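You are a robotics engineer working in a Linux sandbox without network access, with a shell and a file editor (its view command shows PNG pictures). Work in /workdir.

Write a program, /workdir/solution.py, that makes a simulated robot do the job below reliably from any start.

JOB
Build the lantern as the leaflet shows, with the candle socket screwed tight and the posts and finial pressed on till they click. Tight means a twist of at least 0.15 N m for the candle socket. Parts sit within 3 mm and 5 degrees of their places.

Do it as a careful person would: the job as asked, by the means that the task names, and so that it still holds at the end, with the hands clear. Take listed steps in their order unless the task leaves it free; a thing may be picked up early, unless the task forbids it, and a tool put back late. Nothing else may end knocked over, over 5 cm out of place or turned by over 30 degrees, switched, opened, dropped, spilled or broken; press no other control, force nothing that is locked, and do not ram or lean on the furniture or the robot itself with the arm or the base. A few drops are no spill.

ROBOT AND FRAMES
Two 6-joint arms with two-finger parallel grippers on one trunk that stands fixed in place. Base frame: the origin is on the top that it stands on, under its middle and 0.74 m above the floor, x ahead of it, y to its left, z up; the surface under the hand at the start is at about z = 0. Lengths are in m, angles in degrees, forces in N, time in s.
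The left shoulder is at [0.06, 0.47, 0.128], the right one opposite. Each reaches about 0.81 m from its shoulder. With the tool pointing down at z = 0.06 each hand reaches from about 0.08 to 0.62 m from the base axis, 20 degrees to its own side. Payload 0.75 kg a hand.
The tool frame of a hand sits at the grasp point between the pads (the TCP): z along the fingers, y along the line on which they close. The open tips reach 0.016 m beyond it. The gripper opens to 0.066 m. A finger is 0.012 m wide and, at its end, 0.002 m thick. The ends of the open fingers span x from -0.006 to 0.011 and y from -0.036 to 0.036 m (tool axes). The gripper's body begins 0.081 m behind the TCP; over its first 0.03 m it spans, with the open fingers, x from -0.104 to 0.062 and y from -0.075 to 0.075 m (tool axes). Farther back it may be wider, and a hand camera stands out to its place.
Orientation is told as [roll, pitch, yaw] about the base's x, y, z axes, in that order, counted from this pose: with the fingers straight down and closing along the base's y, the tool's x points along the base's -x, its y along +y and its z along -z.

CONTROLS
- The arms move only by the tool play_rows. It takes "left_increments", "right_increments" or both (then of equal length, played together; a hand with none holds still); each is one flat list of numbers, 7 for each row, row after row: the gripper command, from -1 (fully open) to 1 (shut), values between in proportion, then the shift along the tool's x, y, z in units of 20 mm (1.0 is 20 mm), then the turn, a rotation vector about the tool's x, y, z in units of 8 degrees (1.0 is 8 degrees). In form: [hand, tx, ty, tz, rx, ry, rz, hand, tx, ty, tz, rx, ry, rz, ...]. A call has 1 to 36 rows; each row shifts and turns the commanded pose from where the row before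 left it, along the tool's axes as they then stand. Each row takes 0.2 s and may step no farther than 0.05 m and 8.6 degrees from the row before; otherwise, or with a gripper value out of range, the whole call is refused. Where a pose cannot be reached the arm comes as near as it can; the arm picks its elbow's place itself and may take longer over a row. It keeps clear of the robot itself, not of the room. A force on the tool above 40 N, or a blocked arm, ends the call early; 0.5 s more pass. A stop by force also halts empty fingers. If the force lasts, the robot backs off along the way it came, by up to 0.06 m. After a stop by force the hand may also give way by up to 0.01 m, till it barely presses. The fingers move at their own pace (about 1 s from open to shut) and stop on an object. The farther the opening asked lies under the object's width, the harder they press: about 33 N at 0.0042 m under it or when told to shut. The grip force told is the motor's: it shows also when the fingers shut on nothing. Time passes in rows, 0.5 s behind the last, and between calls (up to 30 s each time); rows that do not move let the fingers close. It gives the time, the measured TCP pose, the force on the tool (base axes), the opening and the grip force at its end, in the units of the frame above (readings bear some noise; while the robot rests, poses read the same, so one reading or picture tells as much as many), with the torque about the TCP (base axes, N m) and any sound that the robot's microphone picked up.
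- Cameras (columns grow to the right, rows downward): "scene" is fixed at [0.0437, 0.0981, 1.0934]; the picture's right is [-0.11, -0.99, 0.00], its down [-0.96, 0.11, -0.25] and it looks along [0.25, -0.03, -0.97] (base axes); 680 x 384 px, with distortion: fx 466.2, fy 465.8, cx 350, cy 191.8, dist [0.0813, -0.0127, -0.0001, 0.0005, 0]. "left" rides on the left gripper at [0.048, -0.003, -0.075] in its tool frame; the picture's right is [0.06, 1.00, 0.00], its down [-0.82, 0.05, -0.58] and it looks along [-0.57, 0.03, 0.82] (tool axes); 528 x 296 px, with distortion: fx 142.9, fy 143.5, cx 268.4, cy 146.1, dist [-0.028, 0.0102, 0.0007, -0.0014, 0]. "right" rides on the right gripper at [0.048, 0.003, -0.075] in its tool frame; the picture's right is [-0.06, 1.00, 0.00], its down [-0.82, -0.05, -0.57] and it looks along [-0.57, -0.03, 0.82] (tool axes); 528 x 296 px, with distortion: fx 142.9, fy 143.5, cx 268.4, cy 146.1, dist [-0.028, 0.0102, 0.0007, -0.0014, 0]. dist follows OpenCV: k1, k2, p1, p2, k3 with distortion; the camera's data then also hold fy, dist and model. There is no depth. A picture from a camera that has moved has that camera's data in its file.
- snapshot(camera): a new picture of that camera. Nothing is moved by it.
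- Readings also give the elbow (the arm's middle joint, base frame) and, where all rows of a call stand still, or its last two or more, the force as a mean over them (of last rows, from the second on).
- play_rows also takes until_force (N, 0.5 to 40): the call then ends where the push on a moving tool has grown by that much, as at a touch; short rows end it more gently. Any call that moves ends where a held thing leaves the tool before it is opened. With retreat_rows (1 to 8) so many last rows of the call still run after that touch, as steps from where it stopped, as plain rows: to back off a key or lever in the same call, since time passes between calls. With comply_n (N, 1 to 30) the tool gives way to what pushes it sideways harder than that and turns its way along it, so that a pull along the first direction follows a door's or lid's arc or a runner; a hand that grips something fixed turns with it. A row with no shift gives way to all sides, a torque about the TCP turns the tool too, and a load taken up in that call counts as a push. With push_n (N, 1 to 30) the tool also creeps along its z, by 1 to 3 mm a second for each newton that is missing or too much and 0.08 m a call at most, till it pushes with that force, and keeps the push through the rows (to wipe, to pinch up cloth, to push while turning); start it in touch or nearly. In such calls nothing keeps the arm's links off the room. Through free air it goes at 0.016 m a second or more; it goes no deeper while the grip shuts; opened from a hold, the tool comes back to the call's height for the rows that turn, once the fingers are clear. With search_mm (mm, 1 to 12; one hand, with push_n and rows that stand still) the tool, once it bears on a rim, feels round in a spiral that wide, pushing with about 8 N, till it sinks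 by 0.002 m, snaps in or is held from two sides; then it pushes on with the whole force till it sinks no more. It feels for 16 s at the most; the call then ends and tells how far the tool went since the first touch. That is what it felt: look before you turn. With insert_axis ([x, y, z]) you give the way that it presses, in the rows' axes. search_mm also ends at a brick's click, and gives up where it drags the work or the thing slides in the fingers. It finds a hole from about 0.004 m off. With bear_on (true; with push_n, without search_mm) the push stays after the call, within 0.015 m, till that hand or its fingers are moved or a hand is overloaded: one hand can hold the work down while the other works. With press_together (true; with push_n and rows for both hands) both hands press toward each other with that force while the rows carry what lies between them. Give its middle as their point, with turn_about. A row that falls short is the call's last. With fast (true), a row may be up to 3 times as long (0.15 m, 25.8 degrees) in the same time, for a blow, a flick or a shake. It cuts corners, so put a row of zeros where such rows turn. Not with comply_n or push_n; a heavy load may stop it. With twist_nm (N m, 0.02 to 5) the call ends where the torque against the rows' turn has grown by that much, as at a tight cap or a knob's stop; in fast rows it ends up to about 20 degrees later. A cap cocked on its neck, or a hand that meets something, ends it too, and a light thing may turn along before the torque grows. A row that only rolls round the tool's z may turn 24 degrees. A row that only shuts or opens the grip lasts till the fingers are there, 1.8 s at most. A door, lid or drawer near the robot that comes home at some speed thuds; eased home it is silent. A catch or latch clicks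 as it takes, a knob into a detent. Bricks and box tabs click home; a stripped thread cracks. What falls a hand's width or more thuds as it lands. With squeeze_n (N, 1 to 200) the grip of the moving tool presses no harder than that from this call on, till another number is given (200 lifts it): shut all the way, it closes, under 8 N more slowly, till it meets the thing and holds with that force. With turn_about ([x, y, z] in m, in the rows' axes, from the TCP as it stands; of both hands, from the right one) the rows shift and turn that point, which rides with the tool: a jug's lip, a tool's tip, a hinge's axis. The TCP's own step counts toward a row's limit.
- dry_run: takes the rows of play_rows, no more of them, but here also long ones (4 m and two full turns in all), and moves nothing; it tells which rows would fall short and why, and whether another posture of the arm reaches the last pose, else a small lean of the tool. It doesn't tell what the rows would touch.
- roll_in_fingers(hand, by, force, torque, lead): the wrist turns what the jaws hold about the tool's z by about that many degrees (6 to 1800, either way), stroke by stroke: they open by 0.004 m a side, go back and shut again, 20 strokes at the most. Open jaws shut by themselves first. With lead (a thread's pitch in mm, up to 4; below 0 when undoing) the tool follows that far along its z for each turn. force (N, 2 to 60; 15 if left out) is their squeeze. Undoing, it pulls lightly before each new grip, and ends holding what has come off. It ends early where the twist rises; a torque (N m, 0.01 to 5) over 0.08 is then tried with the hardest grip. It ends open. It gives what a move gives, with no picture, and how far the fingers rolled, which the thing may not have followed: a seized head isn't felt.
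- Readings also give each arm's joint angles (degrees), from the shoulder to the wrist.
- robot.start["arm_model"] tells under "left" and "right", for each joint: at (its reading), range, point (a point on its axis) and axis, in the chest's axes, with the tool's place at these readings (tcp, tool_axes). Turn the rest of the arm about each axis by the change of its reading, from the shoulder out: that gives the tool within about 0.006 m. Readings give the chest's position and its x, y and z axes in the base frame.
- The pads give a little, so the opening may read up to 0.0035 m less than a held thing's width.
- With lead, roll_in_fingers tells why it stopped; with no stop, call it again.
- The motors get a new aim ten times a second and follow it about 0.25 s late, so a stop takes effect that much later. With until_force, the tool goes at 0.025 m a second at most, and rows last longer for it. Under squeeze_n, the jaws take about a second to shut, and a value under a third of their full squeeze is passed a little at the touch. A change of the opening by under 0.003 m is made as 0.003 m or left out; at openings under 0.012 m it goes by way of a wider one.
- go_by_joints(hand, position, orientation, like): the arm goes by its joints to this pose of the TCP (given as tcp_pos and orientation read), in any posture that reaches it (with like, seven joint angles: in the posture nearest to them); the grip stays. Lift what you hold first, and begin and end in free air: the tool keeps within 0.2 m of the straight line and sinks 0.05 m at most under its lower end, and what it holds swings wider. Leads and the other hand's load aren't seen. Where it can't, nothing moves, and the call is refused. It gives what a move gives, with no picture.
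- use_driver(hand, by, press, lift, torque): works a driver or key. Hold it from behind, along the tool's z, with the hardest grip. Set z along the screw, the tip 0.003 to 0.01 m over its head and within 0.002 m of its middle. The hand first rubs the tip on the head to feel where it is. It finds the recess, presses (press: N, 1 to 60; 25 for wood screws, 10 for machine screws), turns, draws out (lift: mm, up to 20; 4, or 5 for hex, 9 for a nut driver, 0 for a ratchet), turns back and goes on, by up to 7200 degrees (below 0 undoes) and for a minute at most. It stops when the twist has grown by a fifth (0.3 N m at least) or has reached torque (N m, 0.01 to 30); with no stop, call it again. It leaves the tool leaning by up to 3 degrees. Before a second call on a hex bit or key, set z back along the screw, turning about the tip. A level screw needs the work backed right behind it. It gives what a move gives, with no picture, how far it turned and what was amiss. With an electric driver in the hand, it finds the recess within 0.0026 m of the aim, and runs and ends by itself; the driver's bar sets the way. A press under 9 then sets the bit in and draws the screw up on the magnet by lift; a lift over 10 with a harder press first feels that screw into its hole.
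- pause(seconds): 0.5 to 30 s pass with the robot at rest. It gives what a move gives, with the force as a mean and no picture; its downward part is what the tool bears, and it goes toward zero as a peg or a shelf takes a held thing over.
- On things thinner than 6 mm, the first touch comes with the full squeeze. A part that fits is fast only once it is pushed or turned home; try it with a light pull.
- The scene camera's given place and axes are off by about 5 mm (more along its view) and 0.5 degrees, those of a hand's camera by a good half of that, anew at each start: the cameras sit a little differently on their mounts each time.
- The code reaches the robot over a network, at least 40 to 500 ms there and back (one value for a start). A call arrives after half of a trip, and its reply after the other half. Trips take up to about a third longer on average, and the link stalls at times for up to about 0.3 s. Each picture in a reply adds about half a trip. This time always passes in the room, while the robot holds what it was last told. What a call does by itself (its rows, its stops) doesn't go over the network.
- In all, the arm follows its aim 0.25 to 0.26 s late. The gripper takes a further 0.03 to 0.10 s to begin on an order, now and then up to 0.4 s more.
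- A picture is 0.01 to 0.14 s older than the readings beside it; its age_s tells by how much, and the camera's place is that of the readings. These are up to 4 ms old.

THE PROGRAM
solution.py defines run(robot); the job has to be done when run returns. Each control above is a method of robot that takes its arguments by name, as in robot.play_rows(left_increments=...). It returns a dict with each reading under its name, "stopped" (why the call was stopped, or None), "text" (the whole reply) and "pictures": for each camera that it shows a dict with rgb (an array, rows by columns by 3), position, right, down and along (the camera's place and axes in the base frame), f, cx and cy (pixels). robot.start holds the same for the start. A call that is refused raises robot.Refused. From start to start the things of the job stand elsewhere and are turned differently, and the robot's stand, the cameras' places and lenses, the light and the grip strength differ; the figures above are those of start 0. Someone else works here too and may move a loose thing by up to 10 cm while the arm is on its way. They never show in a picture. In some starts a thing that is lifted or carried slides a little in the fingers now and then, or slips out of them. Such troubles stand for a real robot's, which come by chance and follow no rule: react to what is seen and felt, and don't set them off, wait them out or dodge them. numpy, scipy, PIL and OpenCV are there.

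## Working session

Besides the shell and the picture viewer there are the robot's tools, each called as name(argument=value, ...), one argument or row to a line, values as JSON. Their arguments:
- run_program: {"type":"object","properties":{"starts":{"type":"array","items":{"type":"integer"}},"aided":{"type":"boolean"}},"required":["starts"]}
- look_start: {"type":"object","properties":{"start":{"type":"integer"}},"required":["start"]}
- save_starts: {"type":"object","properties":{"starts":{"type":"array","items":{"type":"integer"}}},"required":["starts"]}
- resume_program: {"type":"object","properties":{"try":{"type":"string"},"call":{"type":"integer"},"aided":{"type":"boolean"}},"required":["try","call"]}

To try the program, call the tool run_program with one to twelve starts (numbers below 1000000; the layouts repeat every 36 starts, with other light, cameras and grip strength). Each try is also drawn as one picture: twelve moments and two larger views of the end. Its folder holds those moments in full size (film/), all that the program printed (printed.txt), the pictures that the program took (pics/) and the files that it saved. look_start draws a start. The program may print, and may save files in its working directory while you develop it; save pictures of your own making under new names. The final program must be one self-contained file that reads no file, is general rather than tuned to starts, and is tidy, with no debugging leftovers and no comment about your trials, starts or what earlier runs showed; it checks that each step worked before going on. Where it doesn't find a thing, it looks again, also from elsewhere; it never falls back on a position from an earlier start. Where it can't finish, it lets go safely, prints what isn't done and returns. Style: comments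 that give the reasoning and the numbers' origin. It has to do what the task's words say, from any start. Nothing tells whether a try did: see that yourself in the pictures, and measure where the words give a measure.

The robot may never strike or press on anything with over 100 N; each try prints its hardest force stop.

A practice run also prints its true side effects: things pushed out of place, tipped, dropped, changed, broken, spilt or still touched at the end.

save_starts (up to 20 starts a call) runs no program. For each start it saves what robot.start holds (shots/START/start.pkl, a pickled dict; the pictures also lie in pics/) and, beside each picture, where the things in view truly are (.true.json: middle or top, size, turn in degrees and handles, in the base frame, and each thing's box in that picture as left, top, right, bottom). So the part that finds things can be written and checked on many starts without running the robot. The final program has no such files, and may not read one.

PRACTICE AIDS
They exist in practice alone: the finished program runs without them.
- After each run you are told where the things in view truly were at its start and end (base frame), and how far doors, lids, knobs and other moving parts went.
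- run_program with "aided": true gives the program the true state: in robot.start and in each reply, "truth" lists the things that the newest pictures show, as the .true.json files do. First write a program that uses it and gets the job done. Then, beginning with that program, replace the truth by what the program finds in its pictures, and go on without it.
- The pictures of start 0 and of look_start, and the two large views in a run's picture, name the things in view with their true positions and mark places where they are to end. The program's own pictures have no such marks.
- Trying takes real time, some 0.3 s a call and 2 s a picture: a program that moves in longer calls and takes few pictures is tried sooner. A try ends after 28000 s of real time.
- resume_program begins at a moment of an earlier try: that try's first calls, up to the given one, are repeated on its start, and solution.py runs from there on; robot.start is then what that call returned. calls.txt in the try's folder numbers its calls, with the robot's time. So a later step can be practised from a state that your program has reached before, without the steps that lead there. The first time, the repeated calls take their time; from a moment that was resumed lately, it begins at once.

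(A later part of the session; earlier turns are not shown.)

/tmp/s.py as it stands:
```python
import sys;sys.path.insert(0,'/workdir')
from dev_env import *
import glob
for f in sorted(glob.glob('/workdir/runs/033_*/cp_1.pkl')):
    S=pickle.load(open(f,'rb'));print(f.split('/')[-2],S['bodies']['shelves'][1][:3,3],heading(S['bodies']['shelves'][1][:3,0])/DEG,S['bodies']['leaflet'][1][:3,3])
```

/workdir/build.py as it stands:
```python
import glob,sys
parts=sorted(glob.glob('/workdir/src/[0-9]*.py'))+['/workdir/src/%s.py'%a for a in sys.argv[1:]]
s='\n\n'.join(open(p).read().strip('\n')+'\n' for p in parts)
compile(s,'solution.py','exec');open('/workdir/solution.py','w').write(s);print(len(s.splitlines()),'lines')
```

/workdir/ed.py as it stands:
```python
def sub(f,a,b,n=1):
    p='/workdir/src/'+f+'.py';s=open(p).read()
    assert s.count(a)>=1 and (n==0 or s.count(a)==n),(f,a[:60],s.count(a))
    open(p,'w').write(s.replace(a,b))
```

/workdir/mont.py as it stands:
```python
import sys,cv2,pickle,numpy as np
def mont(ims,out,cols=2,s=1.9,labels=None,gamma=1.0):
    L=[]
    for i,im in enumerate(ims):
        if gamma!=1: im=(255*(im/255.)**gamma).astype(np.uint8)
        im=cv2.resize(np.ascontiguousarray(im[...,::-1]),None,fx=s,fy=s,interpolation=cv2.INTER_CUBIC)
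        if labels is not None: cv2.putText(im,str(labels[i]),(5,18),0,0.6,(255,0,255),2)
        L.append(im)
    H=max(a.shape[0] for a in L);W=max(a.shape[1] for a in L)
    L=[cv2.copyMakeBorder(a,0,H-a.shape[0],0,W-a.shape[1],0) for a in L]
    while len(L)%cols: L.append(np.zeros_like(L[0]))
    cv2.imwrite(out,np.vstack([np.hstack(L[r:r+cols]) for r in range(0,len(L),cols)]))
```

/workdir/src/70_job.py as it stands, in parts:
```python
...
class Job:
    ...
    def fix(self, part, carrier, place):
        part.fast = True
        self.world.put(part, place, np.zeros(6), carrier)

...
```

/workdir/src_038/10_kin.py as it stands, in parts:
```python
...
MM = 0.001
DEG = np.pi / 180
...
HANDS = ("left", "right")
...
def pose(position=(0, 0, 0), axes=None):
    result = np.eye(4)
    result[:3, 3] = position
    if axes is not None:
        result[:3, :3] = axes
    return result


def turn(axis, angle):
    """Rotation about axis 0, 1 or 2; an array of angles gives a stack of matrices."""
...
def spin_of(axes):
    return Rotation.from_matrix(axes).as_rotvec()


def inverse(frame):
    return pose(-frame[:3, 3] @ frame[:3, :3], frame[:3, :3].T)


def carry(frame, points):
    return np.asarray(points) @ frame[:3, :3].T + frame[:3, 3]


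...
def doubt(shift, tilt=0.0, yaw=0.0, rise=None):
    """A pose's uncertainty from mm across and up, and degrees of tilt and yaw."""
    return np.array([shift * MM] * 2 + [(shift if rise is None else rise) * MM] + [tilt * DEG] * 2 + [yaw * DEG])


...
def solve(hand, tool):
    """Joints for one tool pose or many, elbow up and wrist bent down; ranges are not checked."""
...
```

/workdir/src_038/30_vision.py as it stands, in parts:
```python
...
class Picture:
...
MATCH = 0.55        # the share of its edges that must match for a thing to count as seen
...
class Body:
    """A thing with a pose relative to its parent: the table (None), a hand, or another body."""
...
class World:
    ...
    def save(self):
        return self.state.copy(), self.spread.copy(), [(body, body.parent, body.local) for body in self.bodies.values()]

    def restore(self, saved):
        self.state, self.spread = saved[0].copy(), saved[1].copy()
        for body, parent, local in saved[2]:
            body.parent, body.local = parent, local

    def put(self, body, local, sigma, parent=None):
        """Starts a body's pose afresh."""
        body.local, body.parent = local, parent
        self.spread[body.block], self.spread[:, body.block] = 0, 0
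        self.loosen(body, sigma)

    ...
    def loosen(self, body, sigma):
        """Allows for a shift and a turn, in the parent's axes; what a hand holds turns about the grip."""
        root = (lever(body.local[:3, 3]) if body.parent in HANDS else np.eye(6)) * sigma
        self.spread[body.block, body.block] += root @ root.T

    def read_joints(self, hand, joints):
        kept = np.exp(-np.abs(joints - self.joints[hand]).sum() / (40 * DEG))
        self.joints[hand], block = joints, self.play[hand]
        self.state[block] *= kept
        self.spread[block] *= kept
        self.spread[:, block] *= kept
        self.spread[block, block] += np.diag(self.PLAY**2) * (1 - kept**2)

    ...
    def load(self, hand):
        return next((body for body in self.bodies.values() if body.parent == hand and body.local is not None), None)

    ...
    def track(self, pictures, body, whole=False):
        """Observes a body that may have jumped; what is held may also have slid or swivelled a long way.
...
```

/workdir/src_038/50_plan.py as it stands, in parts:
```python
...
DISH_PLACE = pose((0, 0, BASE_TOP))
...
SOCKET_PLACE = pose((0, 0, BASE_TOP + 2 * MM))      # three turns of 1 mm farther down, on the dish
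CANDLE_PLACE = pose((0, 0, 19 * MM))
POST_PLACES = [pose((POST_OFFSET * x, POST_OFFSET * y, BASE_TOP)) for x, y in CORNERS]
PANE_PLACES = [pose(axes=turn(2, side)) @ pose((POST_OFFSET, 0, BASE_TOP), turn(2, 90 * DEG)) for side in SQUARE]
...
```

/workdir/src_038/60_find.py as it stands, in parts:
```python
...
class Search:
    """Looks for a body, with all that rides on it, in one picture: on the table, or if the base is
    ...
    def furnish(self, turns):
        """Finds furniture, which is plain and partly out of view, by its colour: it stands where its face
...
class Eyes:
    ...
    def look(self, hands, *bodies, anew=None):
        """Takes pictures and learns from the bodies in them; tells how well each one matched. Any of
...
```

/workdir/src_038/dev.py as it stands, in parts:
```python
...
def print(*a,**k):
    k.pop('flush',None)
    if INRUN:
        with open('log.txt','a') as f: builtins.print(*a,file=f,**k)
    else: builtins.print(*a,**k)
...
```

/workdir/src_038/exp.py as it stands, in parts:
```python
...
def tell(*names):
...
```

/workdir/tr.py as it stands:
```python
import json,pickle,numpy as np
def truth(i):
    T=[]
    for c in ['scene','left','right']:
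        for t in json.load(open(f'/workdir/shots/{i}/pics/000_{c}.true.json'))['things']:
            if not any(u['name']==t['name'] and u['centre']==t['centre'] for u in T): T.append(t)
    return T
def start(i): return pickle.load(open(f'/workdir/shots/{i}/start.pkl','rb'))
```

View /workdir/v/a.png

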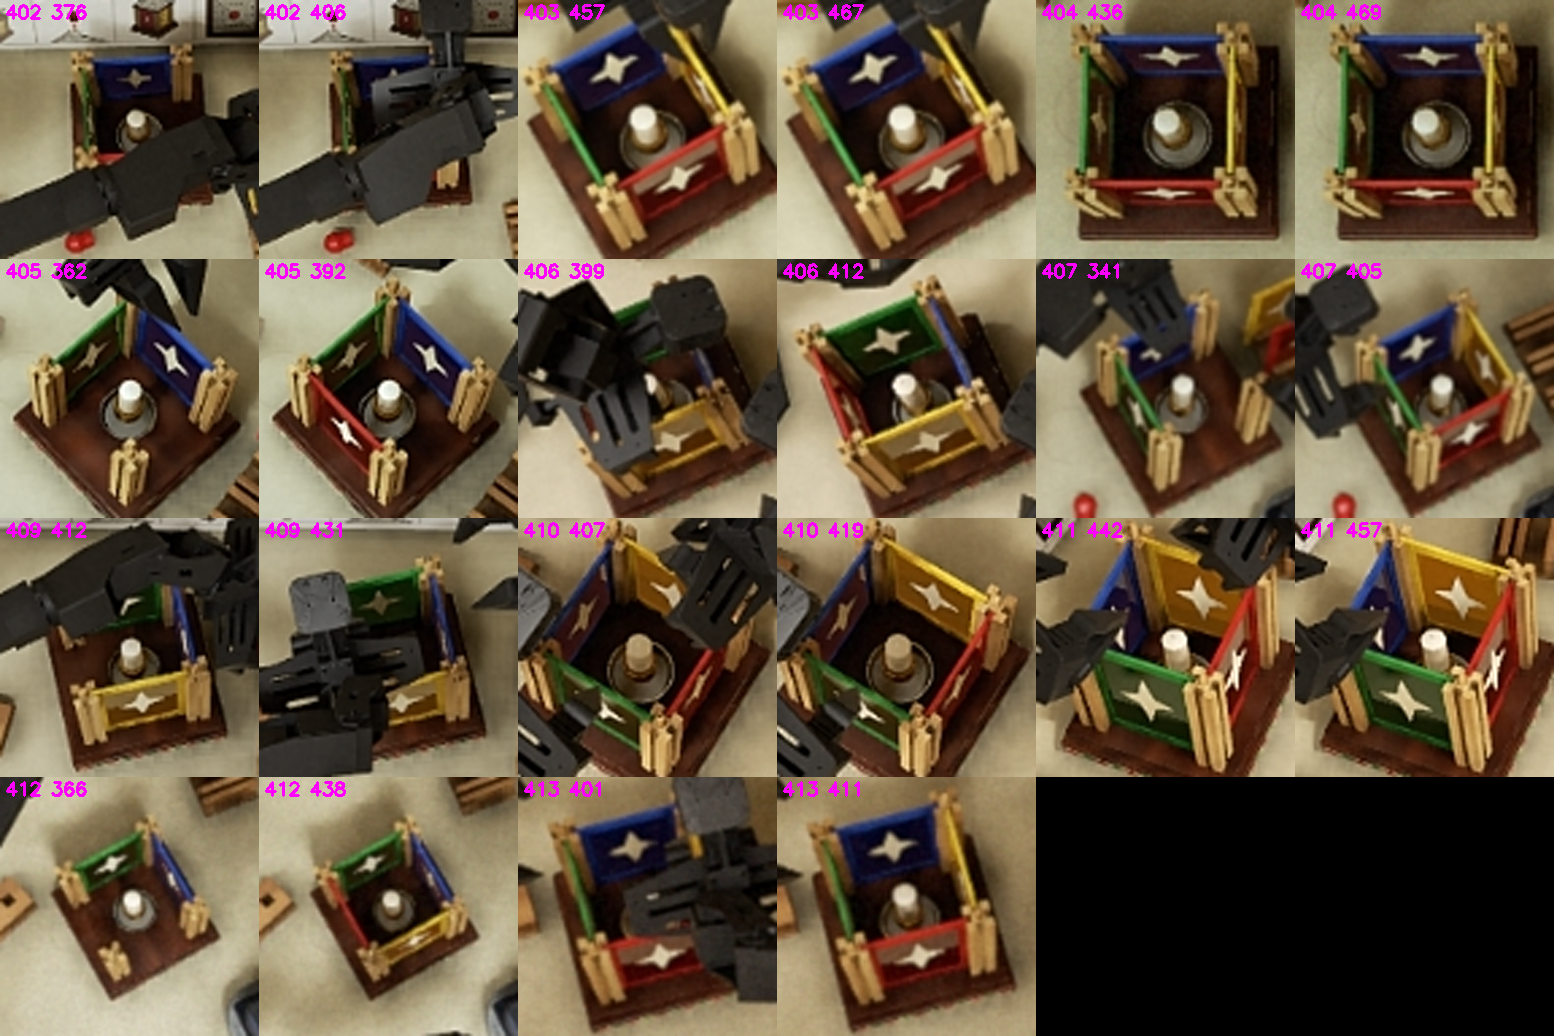

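View /workdir/v/b.png

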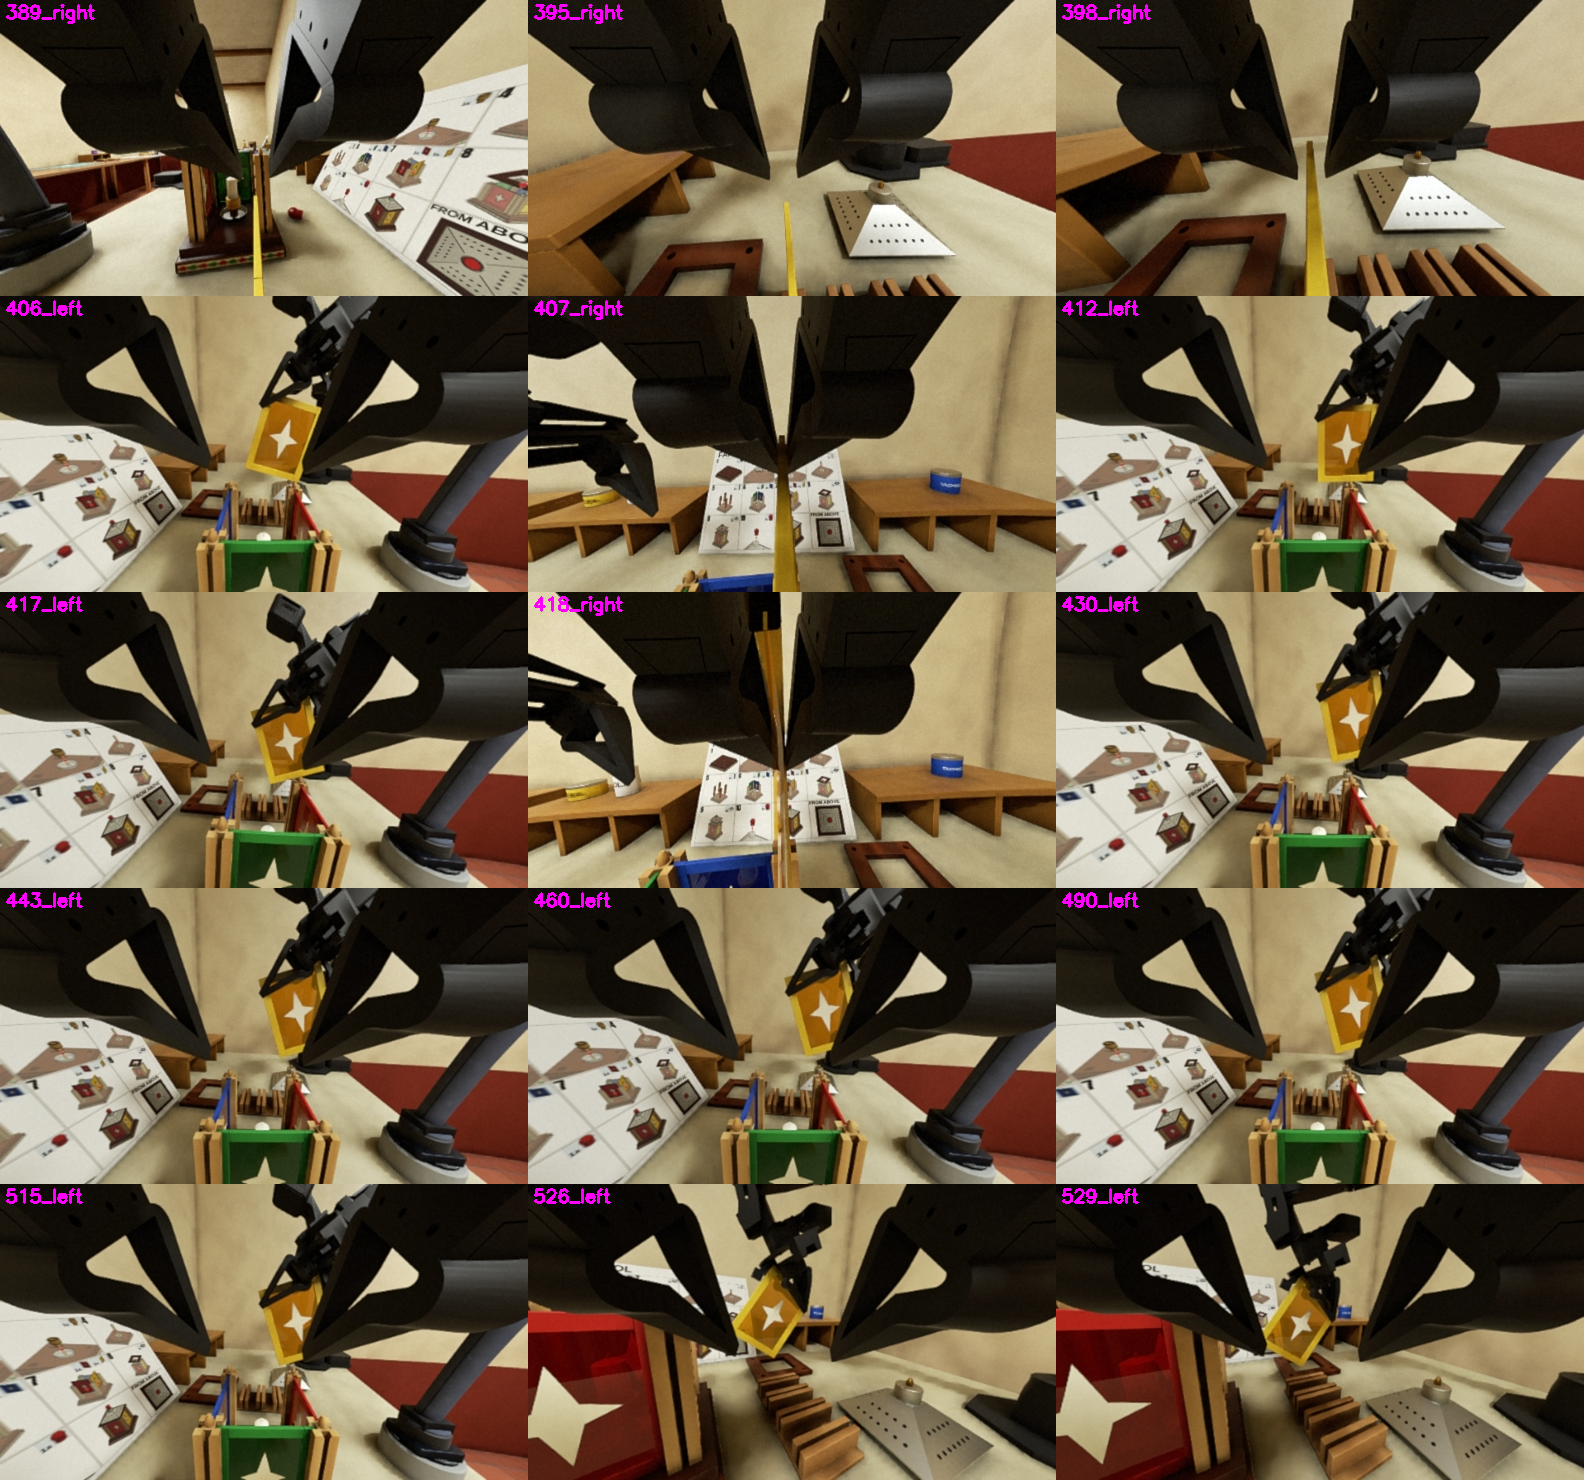

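```bash
cd /workdir; export OMP_NUM_THREADS=1 OPENBLAS_NUM_THREADS=1; grep -n "def doubt" -A6 src/*.py; ls runs/038_start408/pics | grep png | tr '\n' ' ' | cut -c1-2100; echo; ls shots | grep 408; cat runs/038_start408/pics/389_right.json | cut -c1-500; echo; grep -n "PANE_SLOTS" src/20_shapes.py; python3 - <<'E'
import cv2,glob
from mont import mont
F=[f for f in sorted(glob.glob('runs/038_start409/pics/*.png')) if 425<=int(f.split('/')[-1][:3])<=462 and 'scene' not in f][:9]
mont([cv2.imread(f)[::-1,::-1,::-1] for f in F],'v/b.png',cols=3,s=1,labels=[f.split('/')[-1][:-4] for f in F])
E
```

```text
src/10_kin.py:121:def doubt(shift, tilt=0.0, yaw=0.0, rise=None):
src/10_kin.py-122-    """A pose's uncertainty from mm across and up, and degrees of tilt and yaw."""
src/10_kin.py-123-    return np.array([shift * MM] * 2 + [(shift if rise is None else rise) * MM] + [tilt * DEG] * 2 + [yaw * DEG])
src/10_kin.py-124-
src/10_kin.py-125-
src/10_kin.py-126-def grid(area, step):
src/10_kin.py-127-    """Points on the table at the middles of cells, about a step wide, that fill an area."""
--
src/60_find.py:338:    def doubtful(self, body):
src/60_find.py-339-        """Whether a small thing has matched no better than a shadow or a corner of something else can."""
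src/60_find.py-340-        return body.parent is None and not body.large and self.confirmed.get(body, 1) < 0.45
src/60_find.py-341-
src/60_find.py-342-    def find_better(self, body):
src/60_find.py-343-        """Searches for a doubtful thing elsewhere; if it is nowhere else, that settles the doubt."""
src/60_find.py-344-        try:
000_left.png 000_right.png 000_scene.png 004_scene.png 008_left.png 012_left.png 014_left.png 018_right.png 021_right.png 024_right.png 027_right.png 030_right.png 034_left.png 037_left.png 040_left.png 041_scene.png 045_left.png 048_left.png 052_scene.png 054_left.png 057_left.png 059_left.png 062_left.png 064_scene.png 072_right.png 074_right.png 079_right.png 085_right.png 090_left.png 094_left.png 097_scene.png 102_right.png 103_left.png 105_right.png 106_left.png 110_right.png 111_left.png 115_right.png 121_left.png 124_left.png 150_scene.png 153_left.png 157_left.png 160_scene.png 163_right.png 164_left.png 167_right.png 168_left.png 176_right.png 177_left.png 180_right.png 181_scene.png 186_left.png 189_left.png 193_scene.png 196_right.png 197_left.png 199_right.png 200_left.png 211_scene.png 216_left.png 218_left.png 221_scene.png 225_right.png 226_left.png 228_right.png 229_left.png 239_scene.png 243_left.png 245_left.png 248_scene.png 251_right.png 252_left.png 254_right.png 255_left.png 264_scene.png 269_left.png 271_left.png 274_scene.png 277_right.png 278_left.png 280_right.png 281_left.png 291_scene.png 295_left.png 298_left.png 301_scene.png 306_right.png 307_left.png 309_right.png 310_left.png 312_right.png 313_left.png 317_right.png 318_scene.png 322_left.png 325_left.png 328_scene.png 333_right.png 334_left.png 336_right.png 337_left.png 340_right.png 341_left.png 345_right.png 346_scene.png 349_right.png 350_scene.png 353_right.png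 354_scene.png 357_right.png 360_right.png 363_scene.png 368_left.png 369_right.png 371_left.png 372_right.png 379_left.png 380_right.png 384_left.png 386_scene.png 389_right.png 390_scene.png 391_scene.png 395_right.png 398_right.png 401_scene.png 406_left.png 407_right.png 412_left.png 413_right.png 417_left.png 418_right.png 420_scene.png 423_left.png 424_scene.png 430_left.png 431_right.png 433_left.png 434_right.png 438_left.png 439_right.png 443_left.png 444_right.png 446_left.png 447_right.png 460_left.png 461_right.png 463_left.png 464_right.png 474_left.png 475_right.png 477_left.png 478_right.png 490_left.png

{"position": [0.3383, -0.2224, 0.1865], "right": [-0.9995, -0.0088, -0.0323], "down": [-0.0331, 0.1168, 0.9926], "along": [-0.005, 0.9931, -0.117], "f": 142.9, "cx": 268.4, "cy": 146.1, "fy": 143.5, "dist": [-0.028, 0.0102, 0.0007, -0.0014, 0], "model": "radial", "age_s": 0.043}

226:    for slot, side in itertools.product(PANE_SLOTS, (1, -1)):
252:PANE_SLOTS = np.array([-69, -23, 23, 69]) * MM
```

save_starts(
  starts=[408],
)

```text
shots/408: start.pkl, pics/000_scene.true.json, pics/000_right.true.json, pics/000_left.true.json
```

View /workdir/v/b.png

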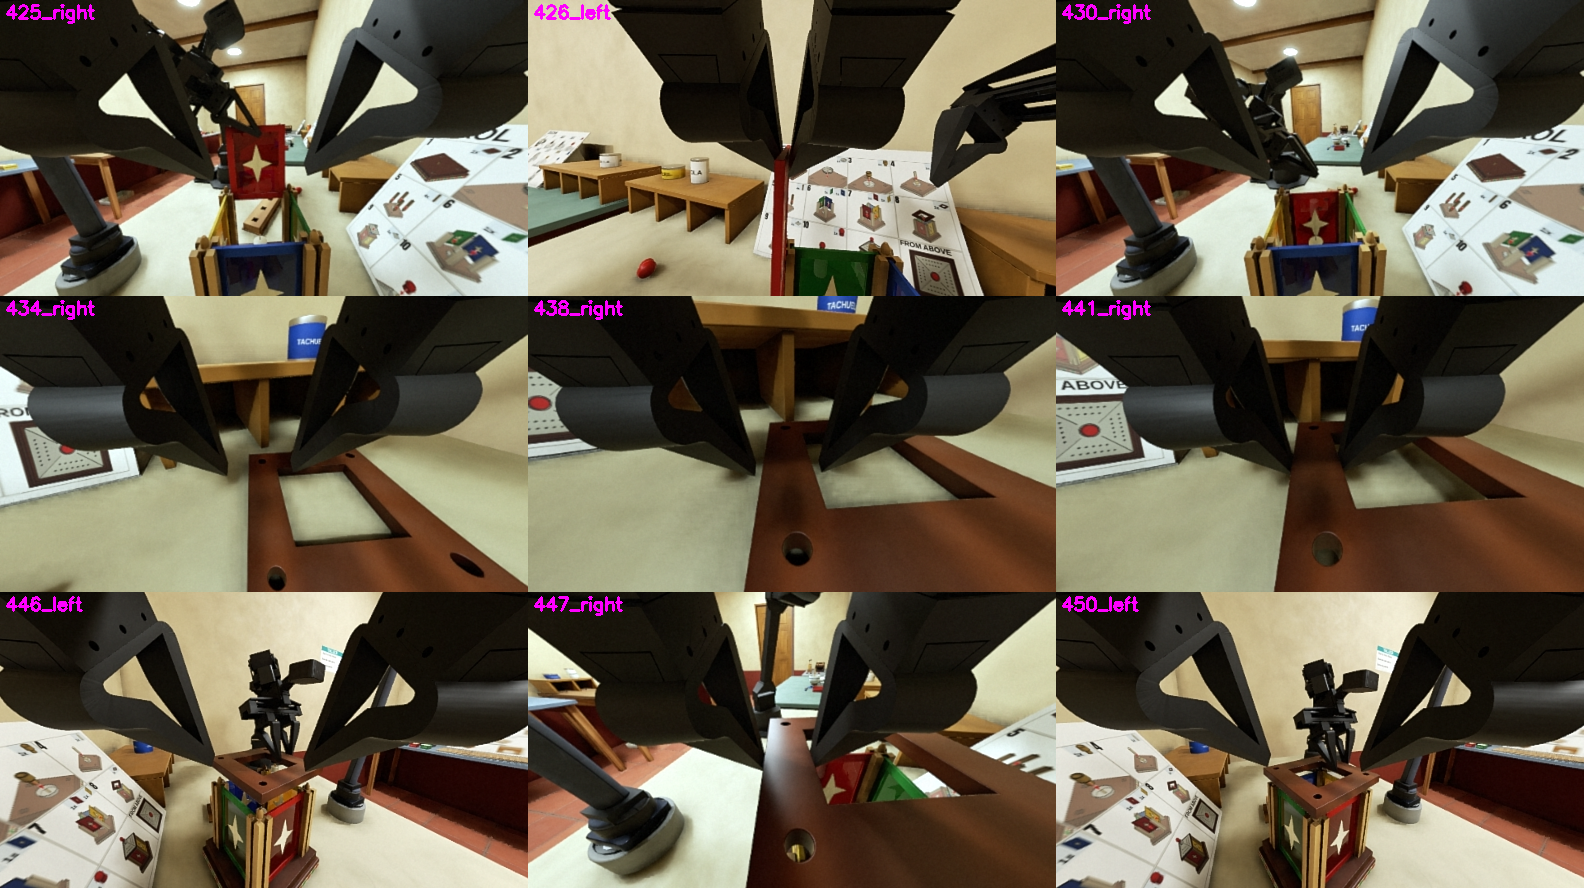

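```bash
cd /workdir; export OMP_NUM_THREADS=1 OPENBLAS_NUM_THREADS=1; cat > t41.py <<'E'
from dev_env import *
import json
D='runs/038_start408/pics/'
class R: start=pickle.load(open('shots/408/start.pkl','rb'));Refused=Exception
def pic(n,width=.066):
    cam=n.split('_')[1];d=json.load(open(D+n+'.json'));d['rgb']=cv2.imread(D+n+'.png')[...,::-1];p=Picture(cam,d)
    if cam in HANDS: w.read_joints(cam,solve(cam,p.given@inverse(w.seat[cam])));w.width[cam]=width
    return p
job=Job(R);w=job.world
for b,(x,y,a) in {job.base:(.295,.062,5),job.rack:(.275,-.134,-90),job.holder:(.255,.326,-91),job.frame:(.456,-.177,179),job.roof:(.194,-.271,-95)}.items():
    w.put(b,pose((x,y,0),turn(2,a*DEG)),doubt(1,0,.5,0))
if w.pose(job.panes['yellow'])[0,3]<.3: job.rack.local=job.rack.local@pose(axes=turn(2,np.pi))
p=pic('004_scene');Search(w,p,job.leaflet).furnish(np.arange(-16,17,4)*DEG);Search(w,p,job.shelves).furnish([0])
for n in '018 021 024 027 030'.split():
    p=pic(n+'_right');print(n,[round(w.track([p],b) or 0,2) for b in(job.base,job.rack,job.frame,job.roof)])
job.fix(job.socket,job.base,SOCKET_PLACE);w.put(job.dish,DISH_PLACE,doubt(.5),job.base);w.put(job.candle,CANDLE_PLACE,doubt(.5),job.socket)
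for post,P in zip(job.posts,POST_PLACES): job.fix(post,job.base,P)
for c,k in(('blue',0),('green',1),('red',2)): w.put(job.panes[c],PANE_PLACES[k],doubt(.3),job.base)
w.loosen(job.base,2*job.base.give);pic('384_left');Y=job.panes['yellow'];L0=Y.local.copy();S=w.save();J=dict(w.joints)
def show(): return 'shift %s turn %s'%(((Y.local-L0)[:3,3]/MM).round(1),(spin_of(Y.local[:3,:3])/DEG).round(1))
for seed in range(8):
    w.restore(S);w.joints=dict(J);w.random=np.random.default_rng(seed);out=[]
    for n in('389_right','395_right','398_right'):
        job.eyes.snapshot=lambda c,n=n:pic(n,.0177)
        s=job.eyes.look(['right'],*([job.base,job.rack,Y] if n<'398' else [Y]));out.append('%s %.2f %s'%(n[:3],s[Y] or 0,show()))
    print(seed,' | '.join(out))
E
timeout 280 python3 t41.py
```

```text
018 [np.float64(0.92), 0, 0, 0]
021 [np.float64(0.94), np.float64(0.8), np.float64(0.75), 0]
024 [np.float64(0.92), np.float64(0.69), np.float64(0.93), np.float64(0.94)]
027 [np.float64(1.0), np.float64(0.44), np.float64(0.94), 0]
030 [np.float64(0.94), 0.54, np.float64(0.98), np.float64(0.88)]
0 389 0.39 shift [0. 0. 0.] turn [0. 0. 0.] | 395 0.91 shift [0.  0.2 0.1] turn [ 0.5 -0.   0. ] | 398 0.93 shift [0.1 0.1 0.2] turn [ 0.5 -0.3 -0.1]
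1 389 0.41 shift [0. 0. 0.] turn [0. 0. 0.] | 395 0.97 shift [ 0.2  0.1 -0.1] turn [ 0.4  0.1 -0.3] | 398 0.93 shift [ 0.2 -0.1  0.1] turn [ 0.3 -0.2 -0.1]
2 389 0.74 shift [ 7.4 -0.1  2.2] turn [ 1.2 15.6  0. ] | 395 0.62 shift [8.1 0.5 1.2] turn [ 1.  16.9  0. ] | 398 0.84 shift [ 6.9 -6.   6.6] turn [-2.  18.1 -0.3]
3 389 0.40 shift [0. 0. 0.] turn [0. 0. 0.] | 395 0.90 shift [0.  0.2 0.1] turn [ 0.5 -0.   0. ] | 398 0.93 shift [0.1 0.1 0.1] turn [ 0.5 -0.3 -0.1]
4 389 0.39 shift [0. 0. 0.] turn [0. 0. 0.] | 395 0.90 shift [0.  0.2 0.1] turn [ 0.5 -0.   0. ] | 398 0.93 shift [0.1 0.1 0.2] turn [ 0.5 -0.3 -0.1]
5 389 0.73 shift [ 8.4 -0.8  1.5] turn [ 0.8 17.   0.1] | 395 0.52 shift [ 8.4 -1.1  1.6] turn [ 0.8 17.   0. ] | 398 0.45 shift [ 8.4 -1.1  1.6] turn [ 0.8 17.   0. ]
6 389 0.39 shift [0. 0. 0.] turn [0. 0. 0.] | 395 0.95 shift [ 0.2  0.1 -0.1] turn [ 0.4  0.1 -0.3] | 398 0.94 shift [ 0.2 -0.2  0.1] turn [ 0.2 -0.2 -0.1]
7 389 0.39 shift [0. 0. 0.] turn [0. 0. 0.] | 395 0.92 shift [0.  0.2 0.1] turn [ 0.5 -0.   0.1] | 398 0.93 shift [0.1 0.1 0.1] turn [ 0.5 -0.2 -0.1]
```

```bash
cd /workdir; export OMP_NUM_THREADS=1 OPENBLAS_NUM_THREADS=1; python3 - <<'E'
from ed import sub
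sub('30_vision','''            return doubt(0.3, 0.1, 0.2, 1)      # in the lantern's grooves
''','''            return doubt(0.3, 0.1, 0.2, 1)      # in the lantern's grooves
        if self.flat and self.parent:
            # In its slot a pane can slide and lean, but it stays on its lower edge, which an edge-on view cannot tell.
            return doubt(1, 1, 1) * (0.7, 1, 0.1, 1, 0.1, 1)
''')
E
sed -i 's/range(8)/range(30)/' t41.py; timeout 400 python3 t41.py | tail -30 | awk '{$1="";print}' | cut -c1-190 | sort | uniq -c | sort -rn | head -30
cat > t42.py <<'E'
# approach looks at panes in the rack, from the logged dev runs: old give against new
from lk import *
import re
new=Body.give
old=property(lambda s: doubt(1,1,1) if s.flat and isinstance(s.parent,Body) and s.parent.rough else new.fget(s))
res={'old':[],'new':[]}
for run in sorted(_g.glob('runs/036_start*'))[int(sys.argv[1])::2]:
    for m in re.finditer(r'look(\d+) [lr] (?:base:\S+ \S+ \S+ \S+ )?rack:\S+ \S+ \S+ \S+ (green|blue|red|yellow):',open(run+'/log.txt').read()):
        for name,g in(('old',old),('new',new)):
            Body.give=g;job,pic,T=load(run,int(m[1]));P=job.panes[m[2]]
            if P.parent is not job.rack: continue
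            job.eyes.snapshot=lambda c:pic;top=lambda:carry(P.local,(0,0,.12));a=top()
            s=job.eyes.look([pic.camera],job.base,job.rack,P)[P] or 0;res[name].append((s,*np.abs(top()-a)/MM))
for k,v in res.items(): v=np.array(v);print(k,len(v),'share mean %.2f seen %d'%(v[:,0].mean(),(v[:,0]>=MATCH).sum()),'top moved max',v[:,1:].max(0).round(1))
E
(timeout 200 python3 t42.py 0 & timeout 200 python3 t42.py 1; wait)
```

```text
      2  389 0.39 shift [0. 0. 0.] turn [0. 0. 0.] | 395 0.97 shift [ 0.2 0.1 -0. ] turn [ 0.4 0. -0.3] | 398 0.92 shift [ 0.1 -0.1 0. ] turn [ 0.3 -0. -0.1]
      2  389 0.39 shift [0. 0. 0.] turn [0. 0. 0.] | 395 0.96 shift [ 0.2 0.1 -0. ] turn [ 0.4 0. -0.3] | 398 0.92 shift [ 0.1 -0.1 0. ] turn [ 0.3 -0. -0.2]
      2  389 0.38 shift [0. 0. 0.] turn [0. 0. 0.] | 395 0.97 shift [ 0.2 0.1 -0. ] turn [ 0.5 0. -0.3] | 398 0.92 shift [ 0.1 -0.1 0. ] turn [ 0.3 -0. -0.2]
      1  389 0.43 shift [0. 0. 0.] turn [0. 0. 0.] | 395 0.96 shift [ 0.2 0.1 -0. ] turn [ 0.4 0. -0.3] | 398 0.93 shift [ 0.1 -0. 0. ] turn [ 0.4 -0. -0.1]
      1  389 0.41 shift [0. 0. 0.] turn [0. 0. 0.] | 395 0.97 shift [ 0.2 0.1 -0. ] turn [ 0.4 0. -0.3] | 398 0.92 shift [ 0.1 -0.1 0. ] turn [ 0.3 -0. -0.2]
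      1  389 0.41 shift [0. 0. 0.] turn [0. 0. 0.] | 395 0.97 shift [ 0.2 -0. -0. ] turn [ 0.4 0. -0.3] | 398 0.92 shift [ 0.1 -0.1 0. ] turn [ 0.3 -0. -0.2]
      1  389 0.40 shift [0. 0. 0.] turn [0. 0. 0.] | 395 0.97 shift [ 0.2 0.1 -0. ] turn [ 0.4 0. -0.3] | 398 0.92 shift [ 0.1 -0.1 0. ] turn [ 0.3 -0. -0.2]
      1  389 0.40 shift [0. 0. 0.] turn [0. 0. 0.] | 395 0.96 shift [ 0.2 0. -0. ] turn [ 0.4 0. -0.3] | 398 0.92 shift [ 0.1 -0.1 0. ] turn [ 0.3 -0. -0.1]
      1  389 0.40 shift [0. 0. 0.] turn [0. 0. 0.] | 395 0.94 shift [ 0.2 0. -0. ] turn [ 0.4 0. -0.3] | 398 0.92 shift [ 0.1 -0.2 0. ] turn [ 0.2 -0. -0.2]
      1  389 0.40 shift [0. 0. 0.] turn [0. 0. 0.] | 395 0.92 shift [0. 0.2 0. ] turn [ 0.6 -0. 0.1] | 398 0.93 shift [-0. 0.1 0.1] turn [ 0.5 -0. -0.1]
      1  389 0.40 shift [0. 0. 0.] turn [0. 0. 0.] | 395 0.90 shift [0. 0.2 0. ] turn [ 0.5 -0. 0. ] | 398 0.93 shift [-0. 0.1 0.1] turn [ 0.5 -0. -0.1]
      1  389 0.39 shift [0. 0. 0.] turn [0. 0. 0.] | 395 0.97 shift [ 0.2 0.1 -0. ] turn [ 0.5 0. -0.3] | 398 0.92 shift [ 0.2 -0. 0. ] turn [ 0.4 -0. -0.1]
      1  389 0.39 shift [0. 0. 0.] turn [0. 0. 0.] | 395 0.97 shift [ 0.2 0.1 -0. ] turn [ 0.4 0. -0.3] | 398 0.93 shift [ 0.2 -0.1 0. ] turn [ 0.3 -0. -0.1]
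      1  389 0.39 shift [0. 0. 0.] turn [0. 0. 0.] | 395 0.97 shift [ 0.2 0.1 -0. ] turn [ 0.4 0. -0.3] | 398 0.92 shift [ 0.1 -0.1 0. ] turn [ 0.3 -0. -0.2]
      1  389 0.39 shift [0. 0. 0.] turn [0. 0. 0.] | 395 0.97 shift [ 0.2 0.1 -0. ] turn [ 0.4 0. -0.3] | 398 0.92 shift [ 0.1 -0. 0. ] turn [ 0.4 -0. -0.1]
      1  389 0.39 shift [0. 0. 0.] turn [0. 0. 0.] | 395 0.96 shift [ 0.2 0.1 -0. ] turn [ 0.4 0. -0.3] | 398 0.93 shift [ 0.1 -0.1 0. ] turn [ 0.4 -0. -0.1]
      1  389 0.39 shift [0. 0. 0.] turn [0. 0. 0.] | 395 0.95 shift [ 0.2 0. -0. ] turn [ 0.4 0. -0.3] | 398 0.92 shift [ 0.1 -0.2 0. ] turn [ 0.2 -0. -0.2]
      1  389 0.39 shift [0. 0. 0.] turn [0. 0. 0.] | 395 0.94 shift [ 0.2 0.1 -0. ] turn [ 0.5 0. -0.3] | 398 0.92 shift [ 0.2 -0. 0. ] turn [ 0.4 -0. -0.1]
      1  389 0.39 shift [0. 0. 0.] turn [0. 0. 0.] | 395 0.94 shift [ 0.1 0.2 -0. ] turn [ 0.5 0. -0.2] | 398 0.94 shift [0. 0. 0.] turn [ 0.4 -0. -0.1]
      1  389 0.39 shift [0. 0. 0.] turn [0. 0. 0.] | 395 0.94 shift [ 0.1 0.2 -0. ] turn [ 0.5 0. -0.2] | 398 0.93 shift [0. 0. 0.] turn [ 0.4 -0. -0.1]
      1  389 0.39 shift [0. 0. 0.] turn [0. 0. 0.] | 395 0.94 shift [ 0.1 0.1 -0. ] turn [ 0.5 0. -0.2] | 398 0.94 shift [ 0. -0. 0.] turn [ 0.4 -0. -0.1]
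      1  389 0.39 shift [0. 0. 0.] turn [0. 0. 0.] | 395 0.90 shift [0.1 0.1 0. ] turn [ 0.5 0. -0. ] | 398 0.94 shift [0. 0. 0.] turn [ 0.5 -0. -0.1]
      1  389 0.39 shift [0. 0. 0.] turn [0. 0. 0.] | 395 0.90 shift [0. 0.2 0. ] turn [ 0.5 -0. 0. ] | 398 0.93 shift [-0. 0.1 0.1] turn [ 0.5 -0. -0.1]
      1  389 0.39 shift [0. 0. 0.] turn [0. 0. 0.] | 395 0.88 shift [0.1 0.2 0. ] turn [ 0.5 -0. 0. ] | 398 0.94 shift [0. 0.1 0. ] turn [ 0.5 -0. -0.1]
      1  389 0.38 shift [0. 0. 0.] turn [0. 0. 0.] | 395 0.96 shift [ 0.2 -0. -0. ] turn [ 0.3 0. -0.4] | 398 0.92 shift [ 0.1 -0.2 0. ] turn [ 0.2 -0. -0.2]
      1  389 0.38 shift [0. 0. 0.] turn [0. 0. 0.] | 395 0.92 shift [-0. 0.2 0. ] turn [ 0.5 -0. 0. ] | 398 0.93 shift [-0.1 0.1 0.1] turn [ 0.5 -0. -0.1]
      1  389 0.38 shift [0. 0. 0.] turn [0. 0. 0.] | 395 0.90 shift [0. 0.2 0. ] turn [ 0.5 -0. 0. ] | 398 0.94 shift [-0. 0.1 0.1] turn [ 0.5 -0. -0.1]
Traceback (most recent call last):
  File "/workdir/t42.py", line 7, in <module>
    for run in sorted(_g.glob('runs/036_start*'))[int(sys.argv[1])::2]:
                      ^^
NameError: name '_g' is not defined
Traceback (most recent call last):
  File "/workdir/t42.py", line 7, in <module>
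    for run in sorted(_g.glob('runs/036_start*'))[int(sys.argv[1])::2]:
                      ^^
NameError: name '_g' is not defined
```

```bash
cd /workdir; export OMP_NUM_THREADS=1 OPENBLAS_NUM_THREADS=1; sed -i 's/^import re/import re,glob as _g/' t42.py; (timeout 250 python3 t42.py 0 & timeout 250 python3 t42.py 1; wait); python3 build.py; awk 'length>120' solution.py; grep -c "DEV\|pickle\|truth\|open(" solution.py; diff solution_038.py solution.py; timeout 100 python3 mock.py 5 2>&1 | tail -1 | cut -c1-200; cp solution.py solution_039.py
```

```text
old 24 share mean 0.86 seen 24 top moved max [1.4 4.  0.2]
new 24 share mean 0.85 seen 24 top moved max [1.2 4.  0.1]
old 27 share mean 0.73 seen 20 top moved max [10.5  2.2  1.4]
new 27 share mean 0.74 seen 20 top moved max [1.6 2.2 0.1]
2554 lines
0
749a750,752
>         if self.flat and self.parent:
>             # In its slot a pane can slide and lean, but it stays on its lower edge, which an edge-on view cannot tell.
>             return doubt(1, 1, 1) * (0.7, 1, 0.1, 1, 0.1, 1)
5 dis:l0(0)0 soc:l-27(2)63 swl225 can:l10(0)10 pos:l40(1)40 pos:l20(0)20 pos:l20(0)20 pos:l0(0)0 gre:l40(1)40 blu:l40(2)40 red:l50(3)50 yel:r50(3)50 fra:r35(2)D25/5035 roo:r50(2)50 fin:l-18(9)-18R fin
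```

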